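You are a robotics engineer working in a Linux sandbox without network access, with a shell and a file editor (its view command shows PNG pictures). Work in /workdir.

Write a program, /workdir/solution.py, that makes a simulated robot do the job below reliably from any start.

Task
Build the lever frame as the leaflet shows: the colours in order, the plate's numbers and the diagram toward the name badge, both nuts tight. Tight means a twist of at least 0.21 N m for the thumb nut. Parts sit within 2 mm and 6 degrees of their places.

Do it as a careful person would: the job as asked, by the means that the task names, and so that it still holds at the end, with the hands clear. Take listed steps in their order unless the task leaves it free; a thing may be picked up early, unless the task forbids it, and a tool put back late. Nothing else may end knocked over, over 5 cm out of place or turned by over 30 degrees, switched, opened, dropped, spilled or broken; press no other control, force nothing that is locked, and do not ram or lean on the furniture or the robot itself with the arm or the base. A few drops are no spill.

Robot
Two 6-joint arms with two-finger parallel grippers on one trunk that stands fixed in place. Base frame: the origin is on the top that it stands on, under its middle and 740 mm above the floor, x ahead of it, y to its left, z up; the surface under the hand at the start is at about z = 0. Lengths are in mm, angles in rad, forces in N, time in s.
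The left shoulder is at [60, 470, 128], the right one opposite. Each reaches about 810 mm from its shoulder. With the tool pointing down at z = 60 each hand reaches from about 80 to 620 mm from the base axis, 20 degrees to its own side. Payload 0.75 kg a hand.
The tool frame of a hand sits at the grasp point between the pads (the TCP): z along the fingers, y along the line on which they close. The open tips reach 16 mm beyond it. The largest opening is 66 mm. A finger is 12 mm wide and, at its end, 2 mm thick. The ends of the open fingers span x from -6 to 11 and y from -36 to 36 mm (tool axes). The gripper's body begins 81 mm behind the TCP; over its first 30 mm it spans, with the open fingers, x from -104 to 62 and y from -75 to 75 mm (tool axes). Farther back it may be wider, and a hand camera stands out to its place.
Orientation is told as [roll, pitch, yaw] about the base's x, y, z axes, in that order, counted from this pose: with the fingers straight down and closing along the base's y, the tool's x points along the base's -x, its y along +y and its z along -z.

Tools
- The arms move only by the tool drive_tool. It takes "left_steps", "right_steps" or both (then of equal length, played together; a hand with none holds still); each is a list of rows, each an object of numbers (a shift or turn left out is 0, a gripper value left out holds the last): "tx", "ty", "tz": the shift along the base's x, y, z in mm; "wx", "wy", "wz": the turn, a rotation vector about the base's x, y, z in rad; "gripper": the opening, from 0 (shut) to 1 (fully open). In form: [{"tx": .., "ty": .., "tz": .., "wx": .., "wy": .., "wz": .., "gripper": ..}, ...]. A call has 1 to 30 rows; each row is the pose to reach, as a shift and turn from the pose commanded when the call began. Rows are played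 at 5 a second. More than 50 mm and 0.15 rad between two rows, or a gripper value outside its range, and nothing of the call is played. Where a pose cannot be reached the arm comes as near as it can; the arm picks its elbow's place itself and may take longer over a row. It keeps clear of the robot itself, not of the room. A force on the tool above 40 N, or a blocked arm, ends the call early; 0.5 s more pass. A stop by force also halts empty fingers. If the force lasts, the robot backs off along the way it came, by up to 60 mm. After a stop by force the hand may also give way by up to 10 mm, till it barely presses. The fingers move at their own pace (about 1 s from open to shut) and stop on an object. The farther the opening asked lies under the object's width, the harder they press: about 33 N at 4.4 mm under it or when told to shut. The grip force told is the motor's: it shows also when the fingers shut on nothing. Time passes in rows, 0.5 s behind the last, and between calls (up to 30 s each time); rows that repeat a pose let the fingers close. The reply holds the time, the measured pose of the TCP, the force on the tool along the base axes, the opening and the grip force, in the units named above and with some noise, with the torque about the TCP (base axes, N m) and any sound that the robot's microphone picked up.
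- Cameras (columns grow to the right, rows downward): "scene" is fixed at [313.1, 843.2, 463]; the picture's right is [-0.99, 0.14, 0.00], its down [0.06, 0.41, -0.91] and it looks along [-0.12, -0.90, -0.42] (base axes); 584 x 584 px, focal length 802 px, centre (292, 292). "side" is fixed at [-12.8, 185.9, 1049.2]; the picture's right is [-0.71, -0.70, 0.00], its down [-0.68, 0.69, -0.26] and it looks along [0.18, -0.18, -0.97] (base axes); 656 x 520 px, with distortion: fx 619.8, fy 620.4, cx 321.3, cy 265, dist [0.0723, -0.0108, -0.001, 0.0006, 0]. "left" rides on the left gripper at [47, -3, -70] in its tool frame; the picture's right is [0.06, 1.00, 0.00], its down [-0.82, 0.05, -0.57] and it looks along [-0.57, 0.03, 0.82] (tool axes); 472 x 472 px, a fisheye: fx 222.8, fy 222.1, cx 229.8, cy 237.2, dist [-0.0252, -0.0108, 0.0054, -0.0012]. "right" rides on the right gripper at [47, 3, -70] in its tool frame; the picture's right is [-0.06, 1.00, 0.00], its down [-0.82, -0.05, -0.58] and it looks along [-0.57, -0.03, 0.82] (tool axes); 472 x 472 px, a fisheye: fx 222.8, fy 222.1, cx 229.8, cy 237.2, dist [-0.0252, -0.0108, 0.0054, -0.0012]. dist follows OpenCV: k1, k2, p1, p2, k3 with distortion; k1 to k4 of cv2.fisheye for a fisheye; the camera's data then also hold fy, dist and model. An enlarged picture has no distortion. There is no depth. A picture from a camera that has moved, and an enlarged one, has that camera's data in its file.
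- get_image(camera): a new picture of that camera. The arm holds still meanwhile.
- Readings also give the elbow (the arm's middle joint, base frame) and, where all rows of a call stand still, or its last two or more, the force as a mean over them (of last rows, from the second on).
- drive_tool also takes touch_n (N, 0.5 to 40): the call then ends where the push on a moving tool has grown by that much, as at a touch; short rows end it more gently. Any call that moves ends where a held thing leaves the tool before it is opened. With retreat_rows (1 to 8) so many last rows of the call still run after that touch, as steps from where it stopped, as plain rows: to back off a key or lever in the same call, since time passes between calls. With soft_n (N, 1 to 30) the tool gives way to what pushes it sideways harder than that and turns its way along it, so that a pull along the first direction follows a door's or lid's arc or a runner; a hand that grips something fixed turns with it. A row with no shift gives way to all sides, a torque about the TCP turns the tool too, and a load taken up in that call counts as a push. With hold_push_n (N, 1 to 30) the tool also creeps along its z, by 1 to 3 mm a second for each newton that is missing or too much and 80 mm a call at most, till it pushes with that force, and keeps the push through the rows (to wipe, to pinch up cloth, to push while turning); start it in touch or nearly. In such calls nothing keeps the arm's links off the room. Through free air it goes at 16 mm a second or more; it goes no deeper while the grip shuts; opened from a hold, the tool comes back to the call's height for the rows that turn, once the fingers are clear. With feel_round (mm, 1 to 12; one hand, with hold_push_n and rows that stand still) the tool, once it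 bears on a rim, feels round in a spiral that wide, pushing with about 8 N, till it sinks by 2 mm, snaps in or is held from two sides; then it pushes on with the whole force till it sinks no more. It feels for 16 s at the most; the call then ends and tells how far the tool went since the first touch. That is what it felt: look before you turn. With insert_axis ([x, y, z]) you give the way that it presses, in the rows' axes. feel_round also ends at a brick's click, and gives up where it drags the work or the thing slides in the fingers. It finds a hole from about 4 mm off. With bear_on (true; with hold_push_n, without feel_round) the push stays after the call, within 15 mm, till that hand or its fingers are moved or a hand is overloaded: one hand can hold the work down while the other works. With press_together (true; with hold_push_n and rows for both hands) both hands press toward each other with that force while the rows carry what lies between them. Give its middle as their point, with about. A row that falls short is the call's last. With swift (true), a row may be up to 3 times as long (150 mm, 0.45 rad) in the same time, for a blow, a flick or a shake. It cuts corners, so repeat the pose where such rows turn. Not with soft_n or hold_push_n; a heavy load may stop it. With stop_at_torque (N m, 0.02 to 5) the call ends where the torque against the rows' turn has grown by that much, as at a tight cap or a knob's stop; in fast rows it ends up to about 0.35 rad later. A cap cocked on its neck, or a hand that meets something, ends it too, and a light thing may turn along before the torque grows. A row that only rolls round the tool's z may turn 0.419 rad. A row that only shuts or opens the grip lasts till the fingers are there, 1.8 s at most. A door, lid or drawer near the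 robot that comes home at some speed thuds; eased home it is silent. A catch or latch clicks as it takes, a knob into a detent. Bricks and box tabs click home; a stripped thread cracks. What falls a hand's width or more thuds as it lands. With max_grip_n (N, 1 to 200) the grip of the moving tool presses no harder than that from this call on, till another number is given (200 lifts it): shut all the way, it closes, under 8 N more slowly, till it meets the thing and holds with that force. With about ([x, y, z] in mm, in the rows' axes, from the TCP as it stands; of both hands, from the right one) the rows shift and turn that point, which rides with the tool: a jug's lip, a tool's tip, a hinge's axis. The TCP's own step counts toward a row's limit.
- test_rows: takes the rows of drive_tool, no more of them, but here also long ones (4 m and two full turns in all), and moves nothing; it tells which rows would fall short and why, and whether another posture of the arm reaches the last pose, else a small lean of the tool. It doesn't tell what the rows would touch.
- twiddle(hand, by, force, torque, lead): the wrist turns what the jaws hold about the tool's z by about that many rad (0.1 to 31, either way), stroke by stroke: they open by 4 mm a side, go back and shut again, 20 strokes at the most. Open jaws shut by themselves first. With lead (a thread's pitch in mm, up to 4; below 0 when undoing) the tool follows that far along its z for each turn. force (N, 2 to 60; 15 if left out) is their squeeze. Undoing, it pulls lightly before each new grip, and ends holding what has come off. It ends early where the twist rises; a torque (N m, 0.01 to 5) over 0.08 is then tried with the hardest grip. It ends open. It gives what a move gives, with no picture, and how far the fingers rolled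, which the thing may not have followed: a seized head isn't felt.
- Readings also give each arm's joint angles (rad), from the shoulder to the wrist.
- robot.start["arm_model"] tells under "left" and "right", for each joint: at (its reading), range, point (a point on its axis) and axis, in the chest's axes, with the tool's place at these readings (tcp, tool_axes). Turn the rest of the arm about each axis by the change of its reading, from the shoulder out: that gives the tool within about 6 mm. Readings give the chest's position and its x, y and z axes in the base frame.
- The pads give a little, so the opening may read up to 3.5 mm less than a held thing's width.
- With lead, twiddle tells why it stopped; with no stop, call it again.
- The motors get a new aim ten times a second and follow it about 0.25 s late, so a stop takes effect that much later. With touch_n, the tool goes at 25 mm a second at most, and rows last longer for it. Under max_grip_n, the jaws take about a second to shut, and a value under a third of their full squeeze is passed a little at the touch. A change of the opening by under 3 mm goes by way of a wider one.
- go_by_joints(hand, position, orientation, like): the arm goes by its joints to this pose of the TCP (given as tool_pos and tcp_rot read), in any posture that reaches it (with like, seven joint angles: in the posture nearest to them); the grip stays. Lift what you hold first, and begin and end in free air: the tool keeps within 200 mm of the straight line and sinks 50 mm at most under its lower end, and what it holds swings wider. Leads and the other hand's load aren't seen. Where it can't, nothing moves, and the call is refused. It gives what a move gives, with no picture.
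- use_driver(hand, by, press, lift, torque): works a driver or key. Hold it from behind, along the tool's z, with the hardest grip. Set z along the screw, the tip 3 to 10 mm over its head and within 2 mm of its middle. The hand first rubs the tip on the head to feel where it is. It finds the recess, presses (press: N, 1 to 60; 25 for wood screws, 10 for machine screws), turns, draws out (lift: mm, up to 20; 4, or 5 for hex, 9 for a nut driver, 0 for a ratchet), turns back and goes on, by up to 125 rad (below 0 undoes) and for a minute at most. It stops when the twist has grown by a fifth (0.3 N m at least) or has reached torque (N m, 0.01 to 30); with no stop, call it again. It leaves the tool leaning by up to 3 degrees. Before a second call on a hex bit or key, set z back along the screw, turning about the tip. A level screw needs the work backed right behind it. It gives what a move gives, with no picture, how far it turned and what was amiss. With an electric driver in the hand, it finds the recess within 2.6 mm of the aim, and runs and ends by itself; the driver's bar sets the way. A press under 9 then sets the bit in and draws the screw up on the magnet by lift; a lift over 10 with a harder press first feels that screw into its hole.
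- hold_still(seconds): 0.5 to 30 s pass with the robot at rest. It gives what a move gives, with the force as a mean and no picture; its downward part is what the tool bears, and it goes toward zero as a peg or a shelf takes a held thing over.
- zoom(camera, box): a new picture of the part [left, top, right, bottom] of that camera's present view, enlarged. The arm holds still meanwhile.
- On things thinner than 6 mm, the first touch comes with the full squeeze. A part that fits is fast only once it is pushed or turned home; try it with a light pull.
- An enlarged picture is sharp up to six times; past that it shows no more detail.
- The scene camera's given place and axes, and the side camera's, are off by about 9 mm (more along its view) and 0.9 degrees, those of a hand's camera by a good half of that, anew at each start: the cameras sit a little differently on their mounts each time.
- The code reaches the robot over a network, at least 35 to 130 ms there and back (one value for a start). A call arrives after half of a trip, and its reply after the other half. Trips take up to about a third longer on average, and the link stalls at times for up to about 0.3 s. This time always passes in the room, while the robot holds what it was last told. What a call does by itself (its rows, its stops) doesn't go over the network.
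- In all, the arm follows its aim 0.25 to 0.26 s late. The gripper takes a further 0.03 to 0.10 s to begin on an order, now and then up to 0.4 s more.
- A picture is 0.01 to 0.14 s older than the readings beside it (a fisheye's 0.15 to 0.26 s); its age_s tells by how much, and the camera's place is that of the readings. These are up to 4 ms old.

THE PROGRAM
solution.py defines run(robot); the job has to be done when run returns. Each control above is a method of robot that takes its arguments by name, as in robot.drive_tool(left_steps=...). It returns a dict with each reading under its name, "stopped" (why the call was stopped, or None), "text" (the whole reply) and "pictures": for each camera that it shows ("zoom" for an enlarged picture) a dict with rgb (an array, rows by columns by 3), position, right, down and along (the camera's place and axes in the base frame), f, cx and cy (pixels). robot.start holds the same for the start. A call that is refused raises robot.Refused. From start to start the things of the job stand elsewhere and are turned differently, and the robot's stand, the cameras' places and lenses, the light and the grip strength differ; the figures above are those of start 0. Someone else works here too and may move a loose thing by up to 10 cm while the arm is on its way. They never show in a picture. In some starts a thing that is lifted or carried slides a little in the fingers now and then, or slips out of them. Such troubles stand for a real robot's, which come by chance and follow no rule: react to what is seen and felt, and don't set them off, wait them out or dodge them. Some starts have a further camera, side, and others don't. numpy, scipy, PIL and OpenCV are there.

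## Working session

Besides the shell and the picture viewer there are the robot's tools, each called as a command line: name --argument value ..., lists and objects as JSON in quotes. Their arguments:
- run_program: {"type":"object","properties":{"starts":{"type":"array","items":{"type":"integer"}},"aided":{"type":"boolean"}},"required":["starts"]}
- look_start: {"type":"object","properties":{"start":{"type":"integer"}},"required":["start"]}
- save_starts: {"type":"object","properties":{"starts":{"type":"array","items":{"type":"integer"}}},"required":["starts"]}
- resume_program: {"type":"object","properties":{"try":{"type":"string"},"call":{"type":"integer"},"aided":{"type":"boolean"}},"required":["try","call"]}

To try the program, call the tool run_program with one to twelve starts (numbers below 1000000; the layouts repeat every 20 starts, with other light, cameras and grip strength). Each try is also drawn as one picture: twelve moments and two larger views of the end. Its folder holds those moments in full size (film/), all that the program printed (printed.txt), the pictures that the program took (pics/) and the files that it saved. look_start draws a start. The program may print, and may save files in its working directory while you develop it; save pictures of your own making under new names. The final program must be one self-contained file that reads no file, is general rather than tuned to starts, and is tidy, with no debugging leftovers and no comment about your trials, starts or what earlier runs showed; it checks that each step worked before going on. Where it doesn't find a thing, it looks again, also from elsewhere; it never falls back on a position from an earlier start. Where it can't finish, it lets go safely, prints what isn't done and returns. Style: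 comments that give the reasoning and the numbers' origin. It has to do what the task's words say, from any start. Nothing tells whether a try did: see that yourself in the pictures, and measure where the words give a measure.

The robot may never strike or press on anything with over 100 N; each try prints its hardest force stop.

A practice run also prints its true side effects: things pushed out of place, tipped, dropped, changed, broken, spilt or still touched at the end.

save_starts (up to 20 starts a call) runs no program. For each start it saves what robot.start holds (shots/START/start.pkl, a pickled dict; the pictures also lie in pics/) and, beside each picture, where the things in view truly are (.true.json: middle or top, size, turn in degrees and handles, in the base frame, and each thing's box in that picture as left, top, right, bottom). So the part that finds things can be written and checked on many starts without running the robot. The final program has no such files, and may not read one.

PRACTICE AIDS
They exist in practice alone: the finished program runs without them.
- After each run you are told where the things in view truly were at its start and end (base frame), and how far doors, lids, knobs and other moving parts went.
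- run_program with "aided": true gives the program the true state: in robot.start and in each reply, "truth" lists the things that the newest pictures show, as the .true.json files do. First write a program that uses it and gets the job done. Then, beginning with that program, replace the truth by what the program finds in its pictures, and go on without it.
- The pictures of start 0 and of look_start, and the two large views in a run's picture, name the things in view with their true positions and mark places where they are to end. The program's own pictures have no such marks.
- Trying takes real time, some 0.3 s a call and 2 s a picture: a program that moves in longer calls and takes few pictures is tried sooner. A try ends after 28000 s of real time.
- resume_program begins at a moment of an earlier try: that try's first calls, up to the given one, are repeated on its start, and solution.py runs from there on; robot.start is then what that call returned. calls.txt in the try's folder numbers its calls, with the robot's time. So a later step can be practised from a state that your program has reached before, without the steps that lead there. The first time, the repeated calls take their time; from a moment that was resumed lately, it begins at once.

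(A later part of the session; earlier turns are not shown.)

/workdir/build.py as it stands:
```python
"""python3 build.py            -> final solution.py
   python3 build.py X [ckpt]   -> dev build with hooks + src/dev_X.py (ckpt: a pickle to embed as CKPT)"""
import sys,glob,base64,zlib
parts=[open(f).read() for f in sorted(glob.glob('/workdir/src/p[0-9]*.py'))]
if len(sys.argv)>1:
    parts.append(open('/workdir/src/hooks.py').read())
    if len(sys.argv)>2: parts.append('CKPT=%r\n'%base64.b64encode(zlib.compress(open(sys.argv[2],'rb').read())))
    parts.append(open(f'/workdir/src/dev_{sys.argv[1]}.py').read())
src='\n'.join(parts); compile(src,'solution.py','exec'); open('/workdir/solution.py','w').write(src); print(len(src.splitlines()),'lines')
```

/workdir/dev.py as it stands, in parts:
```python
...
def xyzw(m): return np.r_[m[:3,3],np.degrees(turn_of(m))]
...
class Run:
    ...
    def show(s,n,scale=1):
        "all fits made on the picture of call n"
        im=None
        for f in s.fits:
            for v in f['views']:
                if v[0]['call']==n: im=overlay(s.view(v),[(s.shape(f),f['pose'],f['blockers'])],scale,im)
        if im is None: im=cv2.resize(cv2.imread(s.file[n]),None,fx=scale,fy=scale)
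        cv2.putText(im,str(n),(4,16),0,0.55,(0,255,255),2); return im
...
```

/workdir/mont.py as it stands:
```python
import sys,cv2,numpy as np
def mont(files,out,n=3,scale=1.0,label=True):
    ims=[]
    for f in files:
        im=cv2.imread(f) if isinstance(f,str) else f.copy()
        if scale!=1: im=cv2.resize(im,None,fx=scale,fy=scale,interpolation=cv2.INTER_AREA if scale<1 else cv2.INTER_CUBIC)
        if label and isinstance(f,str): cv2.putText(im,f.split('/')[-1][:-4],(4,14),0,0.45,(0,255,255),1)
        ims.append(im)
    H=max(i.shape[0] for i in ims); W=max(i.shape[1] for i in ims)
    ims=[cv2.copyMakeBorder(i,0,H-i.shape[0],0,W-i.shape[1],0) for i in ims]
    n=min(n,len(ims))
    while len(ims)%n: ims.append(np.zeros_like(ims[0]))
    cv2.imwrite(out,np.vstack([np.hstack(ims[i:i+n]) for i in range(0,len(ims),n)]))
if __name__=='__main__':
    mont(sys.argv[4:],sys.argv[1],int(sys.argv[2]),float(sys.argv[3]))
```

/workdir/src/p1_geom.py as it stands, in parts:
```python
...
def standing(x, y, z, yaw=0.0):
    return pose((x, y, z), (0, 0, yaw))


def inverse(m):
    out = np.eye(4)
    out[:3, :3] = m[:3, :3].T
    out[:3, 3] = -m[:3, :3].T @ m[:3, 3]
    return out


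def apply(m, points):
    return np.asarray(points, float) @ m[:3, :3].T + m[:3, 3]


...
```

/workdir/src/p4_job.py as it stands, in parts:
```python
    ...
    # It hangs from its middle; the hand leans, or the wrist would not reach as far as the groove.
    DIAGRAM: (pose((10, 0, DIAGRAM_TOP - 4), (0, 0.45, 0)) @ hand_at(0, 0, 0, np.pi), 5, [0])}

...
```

```bash
cd /workdir && sed -i 's/pose((10, 0, DIAGRAM_TOP - 4), (0, 0.45, 0))/pose((15, 0, DIAGRAM_TOP - 4), (0, 0.5, 0))/' src/p4_job.py && python3 build.py a
```

```text
1465 lines
```

run_program --starts '[14,18,19,2]' --aided true

```text
start 14: the program ran to its end; ended at 1135 s after 644 calls; force stops 0; side effects: none; picture: runs/024_start14/film.png
truly, at the start (base frame, mm): lever frame base middle [286.0, 59.0, 36.0], turned -82.0 degrees; yellow signal lever middle [307.0, 343.0, 67.0], turned -80.0 degrees; red signal lever middle [212.0, 384.0, 67.0], turned -80.0 degrees; blue signal lever middle [316.0, 288.0, 67.0], turned -80.0 degrees; black signal lever middle [222.0, 329.0, 67.0], turned -80.0 degrees; brown signal lever middle [297.0, 399.0, 67.0], turned -80.0 degrees; white signal lever middle [231.0, 273.0, 67.0], turned -80.0 degrees; slotted plate middle [275.0, -291.0, 21.0], turned -90.0 degrees; spacer pillar middle [196.0, -176.0, 23.0], turned -90.0 degrees; spacer pillar middle [195.0, -226.0, 23.0], turned -90.0 degrees; track diagram middle [365.0, -291.0, 60.0], turned -90.0 degrees; thumb nut middle [198.0, -331.0, 13.0], turned 90.0 degrees; thumb nut middle [198.0, -396.0, 13.0], turned 90.0 degrees; lever frame leaflet middle [491.0, 44.0, 133.0], turned -90.0 degrees; fittings board middle [280.0, -291.0, 10.0], turned -90.0 degrees; lever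 board middle [264.0, 336.0, 7.0], turned -80.0 degrees
truly, at the end (base frame, mm): lever frame base middle [286.0, 58.0, 36.0], turned -82.0 degrees; yellow signal lever middle [258.0, 130.0, 79.0], turned -82.0 degrees; red signal lever middle [262.0, 101.0, 79.0], turned -82.0 degrees; blue signal lever middle [266.0, 71.0, 79.0], turned -83.0 degrees; black signal lever middle [270.0, 41.0, 79.0], turned -82.0 degrees; brown signal lever middle [274.0, 11.0, 79.0], turned -82.0 degrees; white signal lever middle [278.0, -18.0, 79.0], turned -82.0 degrees; slotted plate middle [269.0, 56.0, 55.0], turned -83.0 degrees; spacer pillar middle [252.0, 177.0, 35.0], turned -16.0 degrees; spacer pillar middle [284.0, -65.0, 35.0], turned 8.0 degrees; track diagram middle [330.0, 64.0, 72.0], turned -82.0 degrees; thumb nut middle [252.0, 177.0, 64.0], turned 47.0 degrees; thumb nut middle [284.0, -65.0, 64.0], turned -170.0 degrees; fittings board middle [280.0, -291.0, 10.0], turned -90.0 degrees; lever board middle [264.0, 336.0, 7.0], turned -80.0 degrees; lever frame leaflet middle [491.0, 44.0, 133.0], turned -90.0 degrees
 1.1 0.4 -0.1 0.2 -0.2 -0.5]
[559 989s]  s 0.04 27.6 [ 1.7 0.6 -0.2 -0. -0.1 -0.3]
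[561 995s]  s 0.01 27.3 [ 1.6 0.3 -0.4 -0. -0.1 -0.5]
[563 1001s]  s 0.03 27.3 [ 1. 0.4 -0.2 0.3 -0.3 -0.6]
[565 1007s]  s 0.0 27.4 [ 1.3 0.3 -0.1 0.2 -0.2 -0.6]
[567 1013s]  s 0.02 27.3 [ 1.3 0.6 0.1 0.1 -0.2 -0.5]
[569 1018s]  s 0.04 27.5 [ 1.2 0.5 0. 0.2 -0.2 -0.7]
[571 1024s]  s 0.04 27.5 [ 1.4 0.6 0. 0.2 -0.2 -0.6]
[573 1030s]  s 0.07 27.5 [ 1.7 0.5 -0.3 0.1 -0.1 -0.5]
[577 1035s]  base 0.79 [ 0.1 -0.2 -0.1 -0. 0. 0. ]
[577 1035s] CONFIRM nut 0.89 [-0.2 -0.1 -1.6 0.6 0.1 -7. ] -1.5
[577 1035s] nut z 59.1
[579 1040s]  s 0.06 27.2 [ 1.7 0.6 -1.1 0.2 -0.2 -0.6]
[581 1046s]  s 0.05 28.6 [ 1.2 0.4 -0.9 0.1 -0.3 -0.5]
[583 1052s]  s 0.07 29.3 [ 0.2 0.6 -1.1 -0. -0.6 -0.9]
[585 1058s]  s 0.03 27.6 [-1. 0.6 -1.2 -0. -0.8 -0.5]
[587 1064s]  s -0.01 27.7 [ 0.1 0.4 0.1 -0. -0.5 -0.2]
[589 1070s]  s 0.18 28.9 [ 0.6 0.6 0.4 0.2 -0.3 -1.7]
[592 1072s]  base 0.7 [-0.1 -0.2 -0.6 -0. 0.2 0.3]
[592 1072s] CONFIRM nut 0.9 [-0.1 0.6 -0.1 0.5 0.2 -7.5] 0.1
[592 1072s] nut z 59.1
[602 1084s]  t 30 -0.06 27.1 [-0.7 1.4 0.4 -0.7 0.3 0.1]
[603 1084s]  t 27 0.25 27.1 [-0.7 1.5 0.4 -0.6 0.5 -1.9]
[604 1085s]  t 24 0.34 27.1 [-0.7 1.6 0.4 -0.5 0.3 -2.7]
[605 1086s]  t 21 0.4 27.1 [-0.8 1.7 0.4 -0.4 0.3 -2.9]
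[609 1089s]  base 0.9 [ 0.2 0.3 0.3 -0.1 -0. 0.1]
[609 1089s] CONFIRM nut 0.87 [ 0.4 0.8 1.6 0.7 0.5 -11.9] 1.8
checkpoint step12 call 610 t 1090.4
[610 1090s] STEP 13 set_diagram
[612 1094s] check diagram 0.78 [ 0.6 1.1 0.4 0.2 -0.1 0.3]
[616 1100s] gap 4.1 [ 0.2 -0.9 -0.3 0. 0.4 0.5]
[621 1106s] sight diagram 0.72 [ 0.7 -0.7 0.8 -0.4 -0.4 -0.3] 4.1
[622 1106s]  base 0.53 [ 0.1 -0.3 -0.7 -0. -0. 0. ]
[625 1114s] sight diagram 0.68 [-0.4 0.6 -1.2 0.7 0.5 0.7] 4.1
[626 1114s]  base 0.38 [-0. 0.3 0.6 0. -0.1 -0.1]
[626 1114s] TROUBLE the base is not where it was
[630 1116s] TRUTH [('lever frame base', [286.0, 58.0, 36.0], -82.0, 0), ('track diagram', [330.0, 71.0, 121.0], -82.0, 4)] thought [334. 69. 65. 2. 1. -81.]
checkpoint trouble630 call 631 t 1117.2
[634 1120s] sight diagram 0.74 [-3.2 -0.8 1.4 -0.6 1.6 -0.5] 4.1
[635 1120s]  base 0.55 [-0.1 0.3 0.1 0. 0. 0. ]
[638 1127s] sight diagram 0.88 [-0.3 -0.5 0.4 -0.4 0.1 -0.1] 4.1
[639 1127s]  base 0.5 [-0.3 -0.2 0.6 -0. -0. -0.1]
[639 1127s] SEAT diagram [ 0.7 0.3 1.3 -0.4 0.5 0. ]
[643 1130s]  base 0.48 [ 0.3 0.2 0.7 -0. -0. -0.2]
[643 1130s] CONFIRM diagram 0.72 [ 0.4 0.1 -0.1 -0.1 0.2 0.2] 0.2
[644 1135s] DONE
calls 644 time 1135.2 real 2592

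start 18: the program ran to its end; ended at 1384 s after 798 calls; force stops 0; side effects: none; picture: runs/024_start18/film.png
truly, at the start (base frame, mm): lever frame base middle [290.0, 57.0, 36.0], turned -98.0 degrees; yellow signal lever middle [313.0, 328.0, 67.0], turned -92.0 degrees; red signal lever middle [228.0, 386.0, 67.0], turned -92.0 degrees; blue signal lever middle [311.0, 272.0, 67.0], turned -92.0 degrees; black signal lever middle [227.0, 330.0, 67.0], turned -92.0 degrees; brown signal lever middle [314.0, 384.0, 67.0], turned -92.0 degrees; white signal lever middle [225.0, 274.0, 67.0], turned -92.0 degrees; slotted plate middle [284.0, -287.0, 21.0], turned -91.0 degrees; spacer pillar middle [206.0, -171.0, 23.0], turned -91.0 degrees; spacer pillar middle [205.0, -221.0, 23.0], turned -91.0 degrees; track diagram middle [374.0, -289.0, 60.0], turned -91.0 degrees; thumb nut middle [206.0, -326.0, 13.0], turned 89.0 degrees; thumb nut middle [204.0, -391.0, 13.0], turned 89.0 degrees; lever frame leaflet middle [505.0, 44.0, 133.0], turned -91.0 degrees; fittings board middle [288.0, -287.0, 10.0], turned -91.0 degrees; lever board middle [270.0, 329.0, 7.0], turned -92.0 degrees
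truly, at the end (base frame, mm): lever frame base middle [285.0, 51.0, 36.0], turned -100.0 degrees; yellow signal lever middle [280.0, 129.0, 79.0], turned -100.0 degrees; red signal lever middle [275.0, 99.0, 79.0], turned -100.0 degrees; blue signal lever middle [270.0, 69.0, 79.0], turned -100.0 degrees; black signal lever middle [265.0, 39.0, 79.0], turned -100.0 degrees; brown signal lever middle [259.0, 10.0, 79.0], turned -100.0 degrees; white signal lever middle [255.0, -19.0, 79.0], turned -100.0 degrees; slotted plate middle [267.0, 54.0, 55.0], turned -100.0 degrees; spacer pillar middle [288.0, 175.0, 35.0], turned -11.0 degrees; spacer pillar middle [246.0, -66.0, 35.0], turned -10.0 degrees; track diagram middle [329.0, 49.0, 79.0], turned -100.0 degrees; thumb nut middle [288.0, 175.0, 64.0], turned -83.0 degrees; thumb nut middle [247.0, -66.0, 64.0], turned 170.0 degrees; fittings board middle [288.0, -287.0, 10.0], turned -91.0 degrees; lever board middle [269.0, 329.0, 7.0], turned -91.0 degrees; lever frame leaflet middle [505.0, 44.0, 133.0], turned -91.0 degrees
[706 1269s]  base 0.79 [-0.3 0.1 -0.5 -0. -0. 0.1]
[706 1269s] SEAT diagram [-4.9 0.4 15.5 -1.7 4.2 -0.4]
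[709 1272s] sight diagram 0.79 [ 2. 1.2 3.1 0.4 -1.3 -0. ] 3.9
[710 1272s]  base 0.84 [ 0.2 0.1 0.7 0. -0. -0.1]
[716 1283s] sight diagram 0.86 [-1.4 -0.7 -1.7 -0.2 1.3 0. ] 4.0
[717 1283s]  base 0.76 [-0.1 -0.2 -0.8 0. 0. 0.1]
[717 1283s] SEAT diagram [-4.7 0.2 15.8 -0.6 2.9 -0.4]
[720 1286s] sight diagram 0.83 [ 4.4 1.1 0.8 0.3 -1.8 -0.1] 3.9
[721 1286s]  base 0.85 [-0.2 0.2 0.3 -0. -0. -0.1]
[732 1302s] sight diagram 0.87 [-1.9 -1.2 -2.6 -0.2 0.4 0.2] 4.0
[733 1302s]  base 0.79 [-0. 0.3 -0.2 0. -0. 0.1]
[733 1302s] SEAT diagram [-6.3 0.3 13.8 -0.6 2.3 -0.4]
[736 1305s] sight diagram 0.87 [ 2.3 1.7 0.6 0.6 -0.8 -0. ] 3.9
[737 1305s]  base 0.85 [ 0.4 -0.2 0.2 -0. 0. -0.1]
[748 1321s] sight diagram 0.88 [-1.2 -0.3 -0.9 -0.1 0.2 0. ] 3.9
[749 1321s]  base 0.79 [-0.3 0.1 0. 0. 0. 0.1]
[749 1321s] SEAT diagram [-5. 0.1 13. -0.5 1.7 -0.1]
[750 1323s] TROUBLE the diagram does not go in
[754 1325s] TRUTH [('lever frame base', [285.0, 51.0, 36.0], -100.0, 0), ('track diagram', [320.0, 58.0, 127.0], -97.0, 4)] thought [321. 47. 78. -1. 1. -97.]
checkpoint trouble754 call 755 t 1326.3
[758 1329s] sight diagram 0.85 [-2.2 0.4 -0.2 0.2 0.8 0. ] 3.9
[759 1329s]  base 0.85 [-0. -0.1 0. -0. -0. -0. ]
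[763 1337s] sight diagram 0.92 [-3.2 -1. -1.1 -0.3 1.6 -0. ] 3.9
[764 1337s]  base 0.77 [-0. -0.1 -0.1 0. 0. 0.1]
[764 1337s] SEAT diagram [-5.5 0.1 11.5 -0.5 2.9 -0.3]
[767 1341s] sight diagram 0.88 [-4.3 1.4 -2.2 0.6 1.7 -0.2] 3.9
[768 1341s]  base 0.74 [ 0.6 0. 0.2 -0. -0. -0.1]
[774 1351s] sight diagram 0.9 [-4.8 -1. -0.8 -0.5 2.7 -0.1] 3.9
[775 1351s]  base 0.73 [-0.4 -0.1 0.4 -0. -0. -0. ]
[775 1351s] SEAT diagram [-4.4 -0.6 6.8 -1. 3.3 0. ]
[778 1355s] sight diagram 0.89 [-2.5 -0.2 -0.1 -0. 1.3 0.1] 3.9
[779 1355s]  base 0.75 [-0.1 -0. 0.3 -0. -0. 0.1]
[784 1364s] sight diagram 0.87 [ 2.3 -0.2 0.1 -0.2 -1.2 -0.2] 3.9
[785 1364s]  base 0.74 [ 0.2 -0. -0.4 0. 0. -0. ]
[785 1364s] SEAT diagram [-3.2 -0.2 9.7 -0.6 0.2 -0.1]
[788 1368s] sight diagram 0.88 [-0.6 0.6 -0.8 0.5 0.1 0.3] 3.9
[789 1368s]  base 0.77 [-0.5 0.1 0.3 -0. -0.1 -0. ]
[792 1375s] sight diagram 0.83 [ 2.5 -0.5 -0.6 -0.3 -0.7 -0.2] 3.9
[793 1375s]  base 0.74 [ 0.2 -0. -0. 0. 0. -0. ]
[793 1375s] SEAT diagram [ 0.8 -0.5 4.9 -0.6 -0.1 -0. ]
[797 1379s]  base 0.79 [-0.2 0.2 0. 0. 0. -0. ]
[797 1379s] CONFIRM diagram 0.81 [ 0.3 -0.8 3.1 -0.5 -0.3 0.3] 3.6
[798 1384s] DONE
calls 798 time 1383.5 real 3393

start 19: the program ran to its end; ended at 119 s after 86 calls; force stops 0; side effects: lev red is still touched; picture: runs/024_start19/film.png
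truly, at the start (base frame, mm): lever frame base middle [294.0, 43.0, 36.0], turned -98.0 degrees; yellow signal lever middle [315.0, 345.0, 67.0], turned -81.0 degrees; red signal lever middle [222.0, 387.0, 67.0], turned -81.0 degrees; blue signal lever middle [324.0, 289.0, 67.0], turned -81.0 degrees; black signal lever middle [230.0, 331.0, 67.0], turned -81.0 degrees; brown signal lever middle [307.0, 400.0, 67.0], turned -81.0 degrees; white signal lever middle [239.0, 276.0, 67.0], turned -81.0 degrees; slotted plate middle [287.0, -281.0, 21.0], turned -88.0 degrees; spacer pillar middle [204.0, -169.0, 23.0], turned -88.0 degrees; spacer pillar middle [206.0, -219.0, 23.0], turned -88.0 degrees; track diagram middle [377.0, -279.0, 60.0], turned -88.0 degrees; thumb nut middle [211.0, -323.0, 13.0], turned 92.0 degrees; thumb nut middle [213.0, -388.0, 13.0], turned 92.0 degrees; lever frame leaflet middle [493.0, 60.0, 133.0], turned -88.0 degrees; fittings board middle [292.0, -281.0, 10.0], turned -88.0 degrees; lever board middle [273.0, 338.0, 7.0], turned -81.0 degrees
truly, at the end (base frame, mm): lever frame base middle [294.0, 43.0, 36.0], turned -98.0 degrees; yellow signal lever middle [286.0, 120.0, 79.0], turned -98.0 degrees; red signal lever middle [280.0, 91.0, 124.0], turned -90.0 degrees; blue signal lever middle [324.0, 289.0, 67.0], turned -81.0 degrees; black signal lever middle [234.0, 309.0, 65.0], turned -81.0 degrees; brown signal lever middle [307.0, 400.0, 67.0], turned -81.0 degrees; white signal lever middle [247.0, 224.0, 22.0], turned 99.0 degrees; slotted plate middle [287.0, -281.0, 21.0], turned -88.0 degrees; spacer pillar middle [204.0, -169.0, 23.0], turned -88.0 degrees; spacer pillar middle [206.0, -219.0, 23.0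], turned -88.0 degrees; track diagram middle [377.0, -279.0, 60.0], turned -88.0 degrees; thumb nut middle [211.0, -323.0, 13.0], turned 92.0 degrees; thumb nut middle [213.0, -388.0, 13.0], turned 92.0 degrees; fittings board middle [292.0, -281.0, 10.0], turned -88.0 degrees; lever frame leaflet middle [493.0, 60.0, 133.0], turned -88.0 degrees; lever board middle [273.0, 338.0, 7.0], turned -81.0 degrees
[26 46s] survey 2.4 [0.99, 0.99, 0.97, 0.95, 0.96, 0.96, 0.96, 0.94, 0.94, 0.98] [293.3 50.6 0. 0. 0. -96.9]
[27 46s] paint [[148, 114, 32], [131, 40, 27], [66, 71, 88], [53, 48, 42], [99, 67, 47], [117, 85, 58]] [0.94, 0.82, 0.83, 0.77, 0.73, 0.64]
[29 49s] diagram [([380.0, -271.0, 6.0, -88.0], 0.89)]
[29 49s] plate [([291.0, -275.0, 18.0, -88.0], 0.87)]
[29 49s] pillar [([209.0, -213.0, 5.0, -0.0], 0.89), ([206.0, -163.0, 6.0, -0.0], 0.88)]
[29 49s] nut [([219.0, -383.0, 7.0, -1.0], 0.91), ([216.0, -318.0, 6.0, 13.0], 0.81)]
[32 54s] STEP 0 set_lever
[35 59s] check yellow lever 0.88 [-1. 1. -1.8 -0.1 -0.1 0.9]
[39 65s] gap 4.8 [-0.5 -0.1 -0.2 -0.4 0.1 -0.2]
[44 73s] sight yellow lever 0.88 [-0.7 -1.5 -1.3 -0.4 0.2 0.9] 4.7
[45 73s]  base 0.82 [ 0.3 -0. 0.3 -0. -0. -0.1]
[49 81s] sight yellow lever 0.99 [ 0.5 -0.1 0.1 -0.5 -0.3 0.2] 4.7
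[50 81s]  base 0.82 [ 0.1 -0.1 -0.1 0. -0. -0. ]
[50 81s] SEAT yellow lever [-0. -0.7 0.1 -0.4 -0.7 0.2]
[54 84s]  base 0.82 [ 0.2 0.7 1. 0.1 0.1 -0. ]
[54 84s] CONFIRM yellow lever 0.94 [ 0. -0.6 -0.5 -0.5 -0.2 0. ] -0.3
[54 84s] STEP 1 set_lever
[56 88s] check red lever 0.97 [ 0.1 -0.5 -0.2 0.3 0. -0.8]
[60 94s] gap 5.2 [-0.8 -0.6 0.1 -0.6 0.7 0.6]
[65 104s] sight red lever 0.41 [ 1. -0.8 -1.4 -0.3 -0.5 0.1] 5.0
[65 104s] TROUBLE the red lever is no longer seen in the fingers
[69 106s] TRUTH [('lever frame base', [294.0, 43.0, 36.0], -98.0, 0), ('red signal lever', [285.0, 88.0, 127.0], -92.0, 7)] thought [285. 91. 86. -2. -7. -97.]
checkpoint trouble69 call 70 t 107.5
[73 110s] sight red lever 0.38 [ 2.1 -6.9 1.8 -4. -0.9 0. ] 5.0
[73 110s] TROUBLE the red lever is no longer seen in the fingers
[77 112s] TRUTH [('lever frame base', [294.0, 43.0, 36.0], -98.0, 0), ('red signal lever', [282.0, 90.0, 125.0], -90.0, 5)] thought [284. 93. 84. -2. -6. -97.]
checkpoint trouble77 call 78 t 113.2
[81 116s] sight red lever 0.38 [ 2.2 -8.3 -0.5 -4.4 -1. -0.2] 5.0
[81 116s] TROUBLE the red lever is no longer seen in the fingers
[85 118s] TRUTH [('lever frame base', [294.0, 43.0, 36.0], -98.0, 0), ('red signal lever', [280.0, 92.0, 124.0], -90.0, 5)] thought [283. 95. 83. -2. -6. -97.]
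checkpoint trouble85 call 86 t 118.9
calls 86 time 118.9 real 258

start 2: the program ran to its end; ended at 419 s after 298 calls; force stops 0; side effects: lev plate is still touched; picture: runs/024_start2/film.png
truly, at the start (base frame, mm): lever frame base middle [269.0, 43.0, 36.0], turned -75.0 degrees; yellow signal lever middle [323.0, 330.0, 67.0], turned -90.0 degrees; red signal lever middle [237.0, 386.0, 67.0], turned -90.0 degrees; blue signal lever middle [323.0, 274.0, 67.0], turned -90.0 degrees; black signal lever middle [237.0, 330.0, 67.0], turned -90.0 degrees; brown signal lever middle [323.0, 386.0, 67.0], turned -90.0 degrees; white signal lever middle [237.0, 274.0, 67.0], turned -90.0 degrees; slotted plate middle [285.0, -285.0, 21.0], turned -90.0 degrees; spacer pillar middle [205.0, -170.0, 23.0], turned -90.0 degrees; spacer pillar middle [205.0, -220.0, 23.0], turned -90.0 degrees; track diagram middle [375.0, -285.0, 60.0], turned -90.0 degrees; thumb nut middle [208.0, -325.0, 13.0], turned 90.0 degrees; thumb nut middle [208.0, -390.0, 13.0], turned 90.0 degrees; fittings board middle [290.0, -285.0, 10.0], turned -90.0 degrees; lever frame leaflet middle [500.0, 50.0, 133.0], turned -90.0 degrees; lever board middle [280.0, 330.0, 7.0], turned -90.0 degrees
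truly, at the end (base frame, mm): lever frame base middle [269.0, 44.0, 36.0], turned -75.0 degrees; yellow signal lever middle [233.0, 111.0, 79.0], turned -75.0 degrees; red signal lever middle [240.0, 82.0, 79.0], turned -76.0 degrees; blue signal lever middle [248.0, 53.0, 79.0], turned -75.0 degrees; black signal lever middle [255.0, 24.0, 79.0], turned -75.0 degrees; brown signal lever middle [263.0, -5.0, 79.0], turned -75.0 degrees; white signal lever middle [270.0, -34.0, 79.0], turned -75.0 degrees; slotted plate middle [254.0, 43.0, 171.0], turned -76.0 degrees; spacer pillar middle [221.0, 158.0, 35.0], turned 38.0 degrees; spacer pillar middle [282.0, -80.0, 35.0], turned 15.0 degrees; track diagram middle [375.0, -285.0, 60.0], turned -90.0 degrees; thumb nut middle [208.0, -325.0, 13.0], turned 90.0 degrees; thumb nut middle [208.0, -390.0, 13.0], turned 90.0 degrees; lever board middle [280.0, 330.0, 7.0], turned -90.0 degrees; lever frame leaflet middle [500.0, 50.0, 133.0], turned -90.0 degrees; fittings board middle [290.0, -285.0, 10.0], turned -90.0 degrees
226 343s]  base 0.82 [-1.2 0.3 -0.2 -0.1 0.1 -0. ]
[229 347s] over [-0.4 -0.2 75. 0.3 -0.3 0.8]
[231 350s] sight pillar 0.75 [-0. 0. -0. 0. 0. 0.] 16.8
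[231 350s] ON [ 0.6 -0.2 63.7 0.4 0. 0.7]
[232 353s] DOWN [-0.7 -0.2 18.4 -0. -0.1 0.6]
[236 356s]  base 0.68 [ 0. 0.3 -0.4 0.3 -0. -0.1]
[236 356s] CONFIRM pillar 0.78 [-0.2 0.3 0.7 0.3 -0.5 -0. ] 0.8
checkpoint step7 call 237 t 357.3
[237 357s] STEP 8 set_plate
[239 361s] check plate 0.85 [-1.4 -0.7 -1. -0. -0.2 0. ]
[243 366s] gap 49.6 [ 0.1 -0.4 0.3 -0.6 -0.1 -0.2]
[247 372s] sight plate 0.88 [ 0.6 0. -1. -0.2 -0.4 0. ] 49.6
[248 372s]  base 0.99 [-0. 0.5 0.5 -0.1 0.1 0.2]
[250 374s] sight plate 0.86 [ 0. 0. -0. -0.1 -0. -0. ] 49.6
[251 374s]  base 0.85 [ 0.3 -0.5 0.6 0.1 0. 0.2]
[253 376s] over [ 0.4 1.8 145.6 0.2 0. -0.1]
[255 379s] sight plate 0.81 [-0.1 0. 0.1 -0.1 -0.1 -0. ] 49.6
[256 379s]  base 0.92 [ 0.1 0.8 -0.9 -0. -0.1 -0.2]
[256 379s] PLATE [ -0.4 -0.3 126.3 -0.3 0. 0.2]
[258 383s] sight plate 0.79 [ 0.1 0. -0.1 -0. -0. -0. ] 49.6
[259 383s]  base 0.93 [-0.4 -0.3 -0.1 -0.1 0.1 -0.1]
[259 383s] PLATE [ 1.2 -0.8 79.6 0.1 0.1 0.2]
[267 391s] over [-0.2 -0.7 77.7 -0.1 0.2 0.1]
[269 394s] sight plate 0.78 [-0.2 -0.2 0.1 -0.1 -0. 0.1] 49.6
[270 394s]  base 0.95 [-0.3 0.2 0.6 -0.1 0. 0. ]
[270 394s] PLATE [-1. 0.4 65.2 0.1 -0.1 0.1]
[272 396s] sight plate 0.71 [-0.1 0.2 0.1 -0.1 0. -0.1] 49.6
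[273 396s]  base 0.92 [ 0. -0.2 -0.1 0. 0. 0. ]
[273 396s] PLATE [-1.2 1.1 57.8 0. -0.1 -0. ]
[277 400s]  base 0.91 [ 0.6 0.2 0.4 0. -0.1 -0. ]
[277 400s] CONFIRM plate 0.77 [-1. 0.9 4.8 -0.4 0. 0. ] 5.1
[277 400s] TROUBLE the plate does not sit in its place
[281 402s] TRUTH [('lever frame base', [269.0, 44.0, 36.0], -75.0, 0), ('slotted plate', [252.0, 40.0, 60.0], -75.0, 0)] thought [254. 43. 58. -0. 0. -76.]
checkpoint trouble281 call 282 t 403.7
[284 406s] check plate 0.7 [-1.6 2.2 0.3 -0. -0. -0.6]
[286 409s] gap 49.5 [ 0.3 0.3 -1. 0.1 -0. -0.2]
[288 412s] TROUBLE the right hand finds no free way to [269. -12. 177.]
[292 414s] TRUTH [('lever frame base', [269.0, 44.0, 36.0], -75.0, 0), ('slotted plate', [253.0, 41.0, 132.0], -76.0, 1)] thought [254. 44. 129. -0. -0. -76.]
checkpoint trouble292 call 293 t 415.1
[293 415s] TROUBLE the right hand finds no free way to [269. -12. 177.]
[297 417s] TRUTH [('lever frame base', [269.0, 44.0, 36.0], -75.0, 0), ('slotted plate', [254.0, 43.0, 171.0], -76.0, 1)] thought [256. 46. 168. -0. -0. -76.]
checkpoint trouble297 call 298 t 418.7
calls 298 time 418.7 real 901
```

```bash
cd /workdir; for s in 14 18 2; do echo == $s; grep -E "TROUBLE|TRUTH|survey|paint|LOST" runs/024_start$s/printed.txt | cut -c1-200; done; sed -n '/STEP 13/,$p' runs/024_start18/printed.txt | head -24; cat > t24.py <<'E'
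from dev import *
ims=[]
for s in (14,18,19,2):
    r=Run(f'024_start{s}'); ims.append(r.show(32,1))
r=Run('024_start19'); ims+=[r.show(27,1),r.show(64,1)]
r=Run('024_start18'); ims+=[r.show(796,1),r.show(797,1)]
mont(ims,'v/a.png',4)
E
python3 t24.py
```

```text
== 14
[26 46s] survey 2.0 [0.99, 0.93, 0.95, 0.95, 0.96, 0.93, 0.94, 0.92, 0.91, 0.91] [288.3 58.3 0. 0. 0. -82.4]
[27 46s] paint [[151, 107, 25], [137, 39, 26], [57, 62, 65], [50, 42, 33], [92, 58, 33], [184, 162, 136]] [0.88, 0.79, 0.8, 0.79, 0.76, 0.71]
[436 738s] TROUBLE the nut is not where it was
[440 739s] TRUTH [('lever frame base', [286.0, 59.0, 36.0], -82.0, 0), ('thumb nut', [252.0, 177.0, 64.0], 47.0, 0), ('thumb nut', [220.0, -311.0, 13.0], 85.0, 0)] thought [ 198. -396. 6. 0. 0. -0.]
[626 1114s] TROUBLE the base is not where it was
[630 1116s] TRUTH [('lever frame base', [286.0, 58.0, 36.0], -82.0, 0), ('track diagram', [330.0, 71.0, 121.0], -82.0, 4)] thought [334. 69. 65. 2. 1. -81.]
== 18
[26 47s] survey 1.7 [0.93, 0.98, 0.95, 0.95, 0.97, 0.95, 0.97, 0.95, 0.95, 0.97] [292.4 53.6 0. 0. 0. -98.1]
[27 47s] paint [[195, 157, 48], [172, 62, 46], [79, 95, 129], [65, 63, 57], [133, 93, 68], [240, 234, 216]] [0.87, 0.86, 0.84, 0.79, 0.77, 0.7]
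[290 417s] TROUBLE the right arm: stopped in row 1 (right hand): the held thing left the tool; the commanded pose is now the measured one
[290 417s] LOST nut
[294 418s] TRUTH [('lever frame base', [290.0, 57.0, 36.0], -98.0, 0), ('thumb nut', [206.0, -323.0, 13.0], 77.0, 0), ('thumb nut', [204.0, -391.0, 13.0], 89.0, 0)] thought [ 204. -326. 39. 0. 0. 14.]
[750 1323s] TROUBLE the diagram does not go in
[754 1325s] TRUTH [('lever frame base', [285.0, 51.0, 36.0], -100.0, 0), ('track diagram', [320.0, 58.0, 127.0], -97.0, 4)] thought [321. 47. 78. -1. 1. -97.]
== 2
[26 46s] survey 3.6 [0.99, 0.97, 0.95, 0.94, 0.96, 0.93, 0.93, 0.94, 0.94, 0.92] [270.5 43.8 0. 0. 0. -75.7]
[27 46s] paint [[174, 130, 41], [166, 51, 41], [72, 73, 82], [62, 54, 48], [116, 72, 45], [236, 215, 198]] [0.93, 0.87, 0.83, 0.84, 0.74, 0.71]
[277 400s] TROUBLE the plate does not sit in its place
[281 402s] TRUTH [('lever frame base', [269.0, 44.0, 36.0], -75.0, 0), ('slotted plate', [252.0, 40.0, 60.0], -75.0, 0)] thought [254. 43. 58. -0. 0. -76.]
[288 412s] TROUBLE the right hand finds no free way to [269. -12. 177.]
[292 414s] TRUTH [('lever frame base', [269.0, 44.0, 36.0], -75.0, 0), ('slotted plate', [253.0, 41.0, 132.0], -76.0, 1)] thought [254. 44. 129. -0. -0. -76.]
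[293 415s] TROUBLE the right hand finds no free way to [269. -12. 177.]
[297 417s] TRUTH [('lever frame base', [269.0, 44.0, 36.0], -75.0, 0), ('slotted plate', [254.0, 43.0, 171.0], -76.0, 1)] thought [256. 46. 168. -0. -0. -76.]
[679 1234s] STEP 13 set_diagram
[681 1238s] check diagram 0.83 [ 0.4 -0.2 0.5 -0.4 -0.1 -0. ]
[689 1247s] gap 3.9 [-0.5 -1.4 0.8 0.6 -0.1 0.2]
[694 1254s] sight diagram 0.68 [ 1.2 -0.4 2.1 0.2 -0.2 -0.7] 3.9
[695 1254s]  base 0.88 [-0. -0.1 -1.2 0. 0.2 0.1]
[705 1269s] sight diagram 0.85 [-3.9 -1.9 0.4 -1.3 2.9 0.2] 4.0
[706 1269s]  base 0.79 [-0.3 0.1 -0.5 -0. -0. 0.1]
[706 1269s] SEAT diagram [-4.9 0.4 15.5 -1.7 4.2 -0.4]
[709 1272s] sight diagram 0.79 [ 2. 1.2 3.1 0.4 -1.3 -0. ] 3.9
[710 1272s]  base 0.84 [ 0.2 0.1 0.7 0. -0. -0.1]
[716 1283s] sight diagram 0.86 [-1.4 -0.7 -1.7 -0.2 1.3 0. ] 4.0
[717 1283s]  base 0.76 [-0.1 -0.2 -0.8 0. 0. 0.1]
[717 1283s] SEAT diagram [-4.7 0.2 15.8 -0.6 2.9 -0.4]
[720 1286s] sight diagram 0.83 [ 4.4 1.1 0.8 0.3 -1.8 -0.1] 3.9
[721 1286s]  base 0.85 [-0.2 0.2 0.3 -0. -0. -0.1]
[732 1302s] sight diagram 0.87 [-1.9 -1.2 -2.6 -0.2 0.4 0.2] 4.0
[733 1302s]  base 0.79 [-0. 0.3 -0.2 0. -0. 0.1]
[733 1302s] SEAT diagram [-6.3 0.3 13.8 -0.6 2.3 -0.4]
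[736 1305s] sight diagram 0.87 [ 2.3 1.7 0.6 0.6 -0.8 -0. ] 3.9
[737 1305s]  base 0.85 [ 0.4 -0.2 0.2 -0. 0. -0.1]
[748 1321s] sight diagram 0.88 [-1.2 -0.3 -0.9 -0.1 0.2 0. ] 3.9
[749 1321s]  base 0.79 [-0.3 0.1 0. 0. 0. 0.1]
[749 1321s] SEAT diagram [-5. 0.1 13. -0.5 1.7 -0.1]
[750 1323s] TROUBLE the diagram does not go inTraceback (most recent call last):
  File "/workdir/t24.py", line 5, in <module>
    r=Run('024_start19'); ims+=[r.show(27,1),r.show(64,1)]
                                             ~~~~~~^^^^^^
  File "/workdir/dev.py", line 42, in show
    if im is None: im=cv2.resize(cv2.imread(s.file[n]),None,fx=scale,fy=scale)
                                            ~~~~~~^^^
KeyError: 64
```

```bash
cd /workdir && cat > t24.py <<'E'
from dev import *
ims=[]
for s in (14,18,19,2):
    r=Run(f'024_start{s}'); ims.append(r.show(32,1))
r=Run('024_start19'); print(sorted(r.file)); ims+=[r.show(27,1),r.show(65,1)]
r=Run('024_start18'); ims+=[r.show(796,1),r.show(797,1)]
mont(ims,'v/a.png',4)
E
python3 t24.py
```

```text
[2, 4, 6, 8, 10, 12, 14, 16, 19, 21, 23, 25, 27, 29, 31, 32, 35, 44, 45, 49, 50, 53, 54, 56, 65, 67, 68, 69, 73, 75, 76, 77, 81, 83, 84, 85]
```

View /workdir/v/a.png

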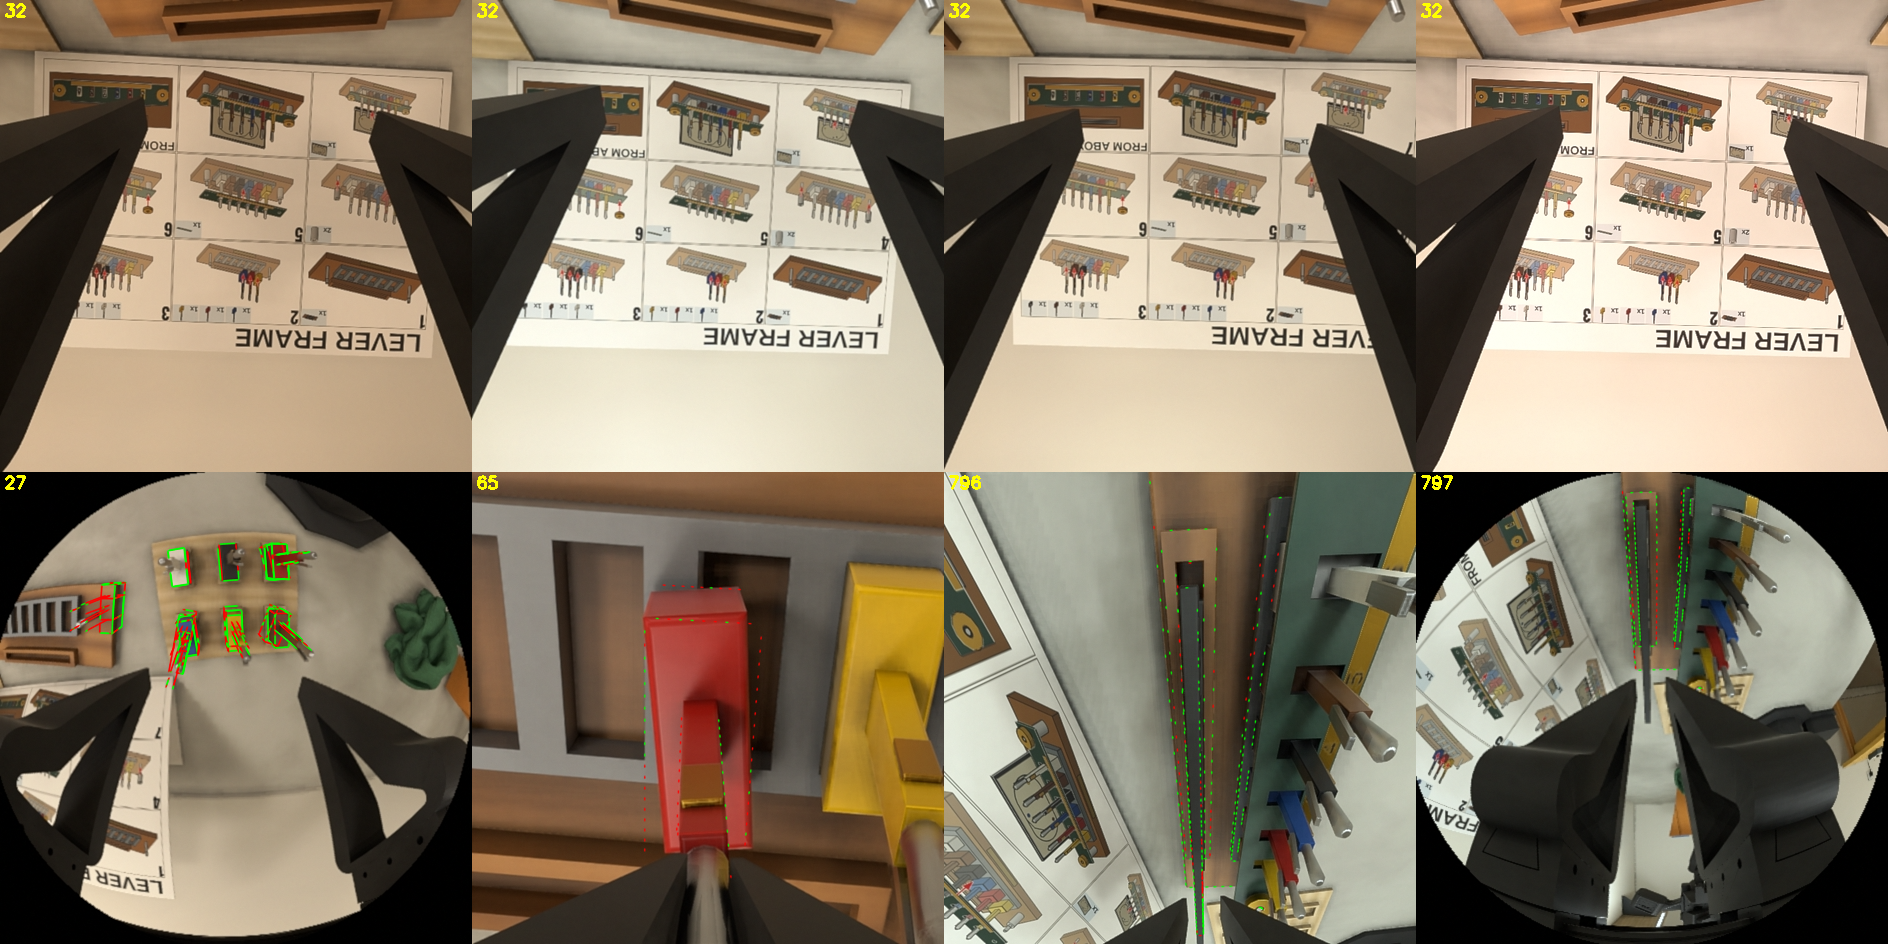

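```bash
cd /workdir && cat > t24.py <<'E'
from dev import *
r=Run('024_start18')
for n,tr in r.truth:
    if n>680 and n<740 and n in r.file:
        d={t['name']:t for t in tr}
        if 'track diagram' in d and 'lever frame base' in d:
            b,t=d['lever frame base'],d['track diagram']; B=standing(*b['centre'][:2],0,np.radians(b['yaw']))
            f=[f for f in r.fits if f['n']==n and f['shape']=='DIAGRAM']; fb=[f for f in r.fits if f['n']<=n+1 and f['shape']=='BASE'][-1]
            if f: print(n,b['centre'],'true',np.round(apply(inverse(B),t['centre'])-(0,44,72),1),t['tilt'],'est',np.round(apply(inverse(fb['pose'])@f[0]['pose'],(0,0,54))-(0,44,72),1),xyzw(inverse(fb['pose'])@f[0]['pose'])[3:])
print([k for k in d['track diagram']], d['track diagram'])
for n,name,k,o in r.replies:
    if 690<=n<=707: print(n,o['right_tool_pos'],o['right_ft_force'],o['right_ft_torque'],o['right_finger_gap'])
ims=[r.show(n) for n in(681,694,705,706)]
r=Run('024_start14'); ims+=[r.show(n) for n in(621,625,638,639)]
mont(ims,'v/a.png',4)
E
python3 t24.py
```

```text
681 [285.0, 51.0, 36.0] true [319.6 101.7 -12. ] 0 est [320.8  99.4 -12.6] [-0.32  0.03  8.8 ]
694 [285.0, 51.0, 36.0] true [ 6.8 15.1 17. ] 5 est [ 8.9 14.5 26.5] [-5.51  0.05 -1.53]
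705 [285.0, 51.0, 36.0] true [-6.2  2.6  7. ] 6 est [-0.7  2.1 15.3] [-1.72  4.23 -0.48]
709 [285.0, 51.0, 36.0] true [-6.5  4.6 16. ] 9 est [ 2.8  4.2 25.6] [-6.01  1.42  0.77]
716 [285.0, 51.0, 36.0] true [-9.   1.1  7. ] 6 est [-1.8  0.9 15.6] [-0.63  2.95 -0.47]
720 [285.0, 51.0, 36.0] true [-7.5  4.4 21. ] 8 est [ 3.8  4.2 29.7] [-5.86  1.21  0.64]
732 [285.0, 51.0, 36.0] true [-12.1   1.6   7. ] 6 est [-4.1  1.  13.8] [-0.68  2.3  -0.43]
736 [285.0, 51.0, 36.0] true [-6.7  5.6 19. ] 9 est [ 3.3  5.2 25. ] [-5.58  2.01  0.11]
['name', 'centre', 'size', 'yaw', 'tilt', 'foot_top_z'] {'name': 'track diagram', 'centre': [335.0, 49.0, 91.0], 'size': [160.0, 12.0, 108.0], 'yaw': -101.0, 'tilt': 9, 'foot_top_z': [27.0, 154.0]}
690 [377.2, -303.5, 127.1] [1.2, -0.6, -3.1] [0.01, -0.07, -0.05] 3.9
691 [374.8, -303.1, 141.7] [0.6, 1.0, -3.5] [0.02, -0.09, -0.01] 3.9
692 [345.6, 18.2, 149.7] [-2.5, -4.9, -1.9] [0.04, -0.14, -0.08] 3.9
693 [342.6, 21.2, 146.7] [4.1, 5.1, -1.0] [-0.09, 0.03, 0.01] 3.9
696 [339.1, 21.5, 144.0] [2.3, 3.2, -0.6] [-0.1, -0.01, 0.02] 3.9
697 [340.0, 24.6, 143.4] [-1.0, -4.7, 11.8] [-0.42, 0.13, 0.07] 3.9
698 [340.4, 30.4, 143.3] [-2.3, -4.6, 8.3] [-0.21, 0.11, -0.04] 3.9
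699 [334.2, 29.5, 144.3] [3.0, 4.7, 1.6] [0.22, -0.05, -0.02] 3.9
700 [335.2, 27.5, 137.8] [0.1, -0.9, 5.4] [0.27, 0.0, 0.05] 3.9
701 [334.4, 24.7, 137.3] [3.4, 3.8, -0.8] [0.0, -0.06, 0.06] 3.9
702 [334.3, 24.8, 137.5] [1.1, 1.0, -2.0] [0.01, -0.06, 0.02] 3.9
703 [333.2, 27.7, 142.0] [1.4, 1.9, -1.4] [-0.05, -0.03, 0.03] 3.9
704 [328.2, 31.2, 135.3] [-3.6, -10.6, 18.6] [0.16, 0.27, 0.02] 4.0
707 [324.5, 33.4, 135.8] [-2.1, -3.0, 1.6] [0.36, -0.13, -0.13] 3.9
```

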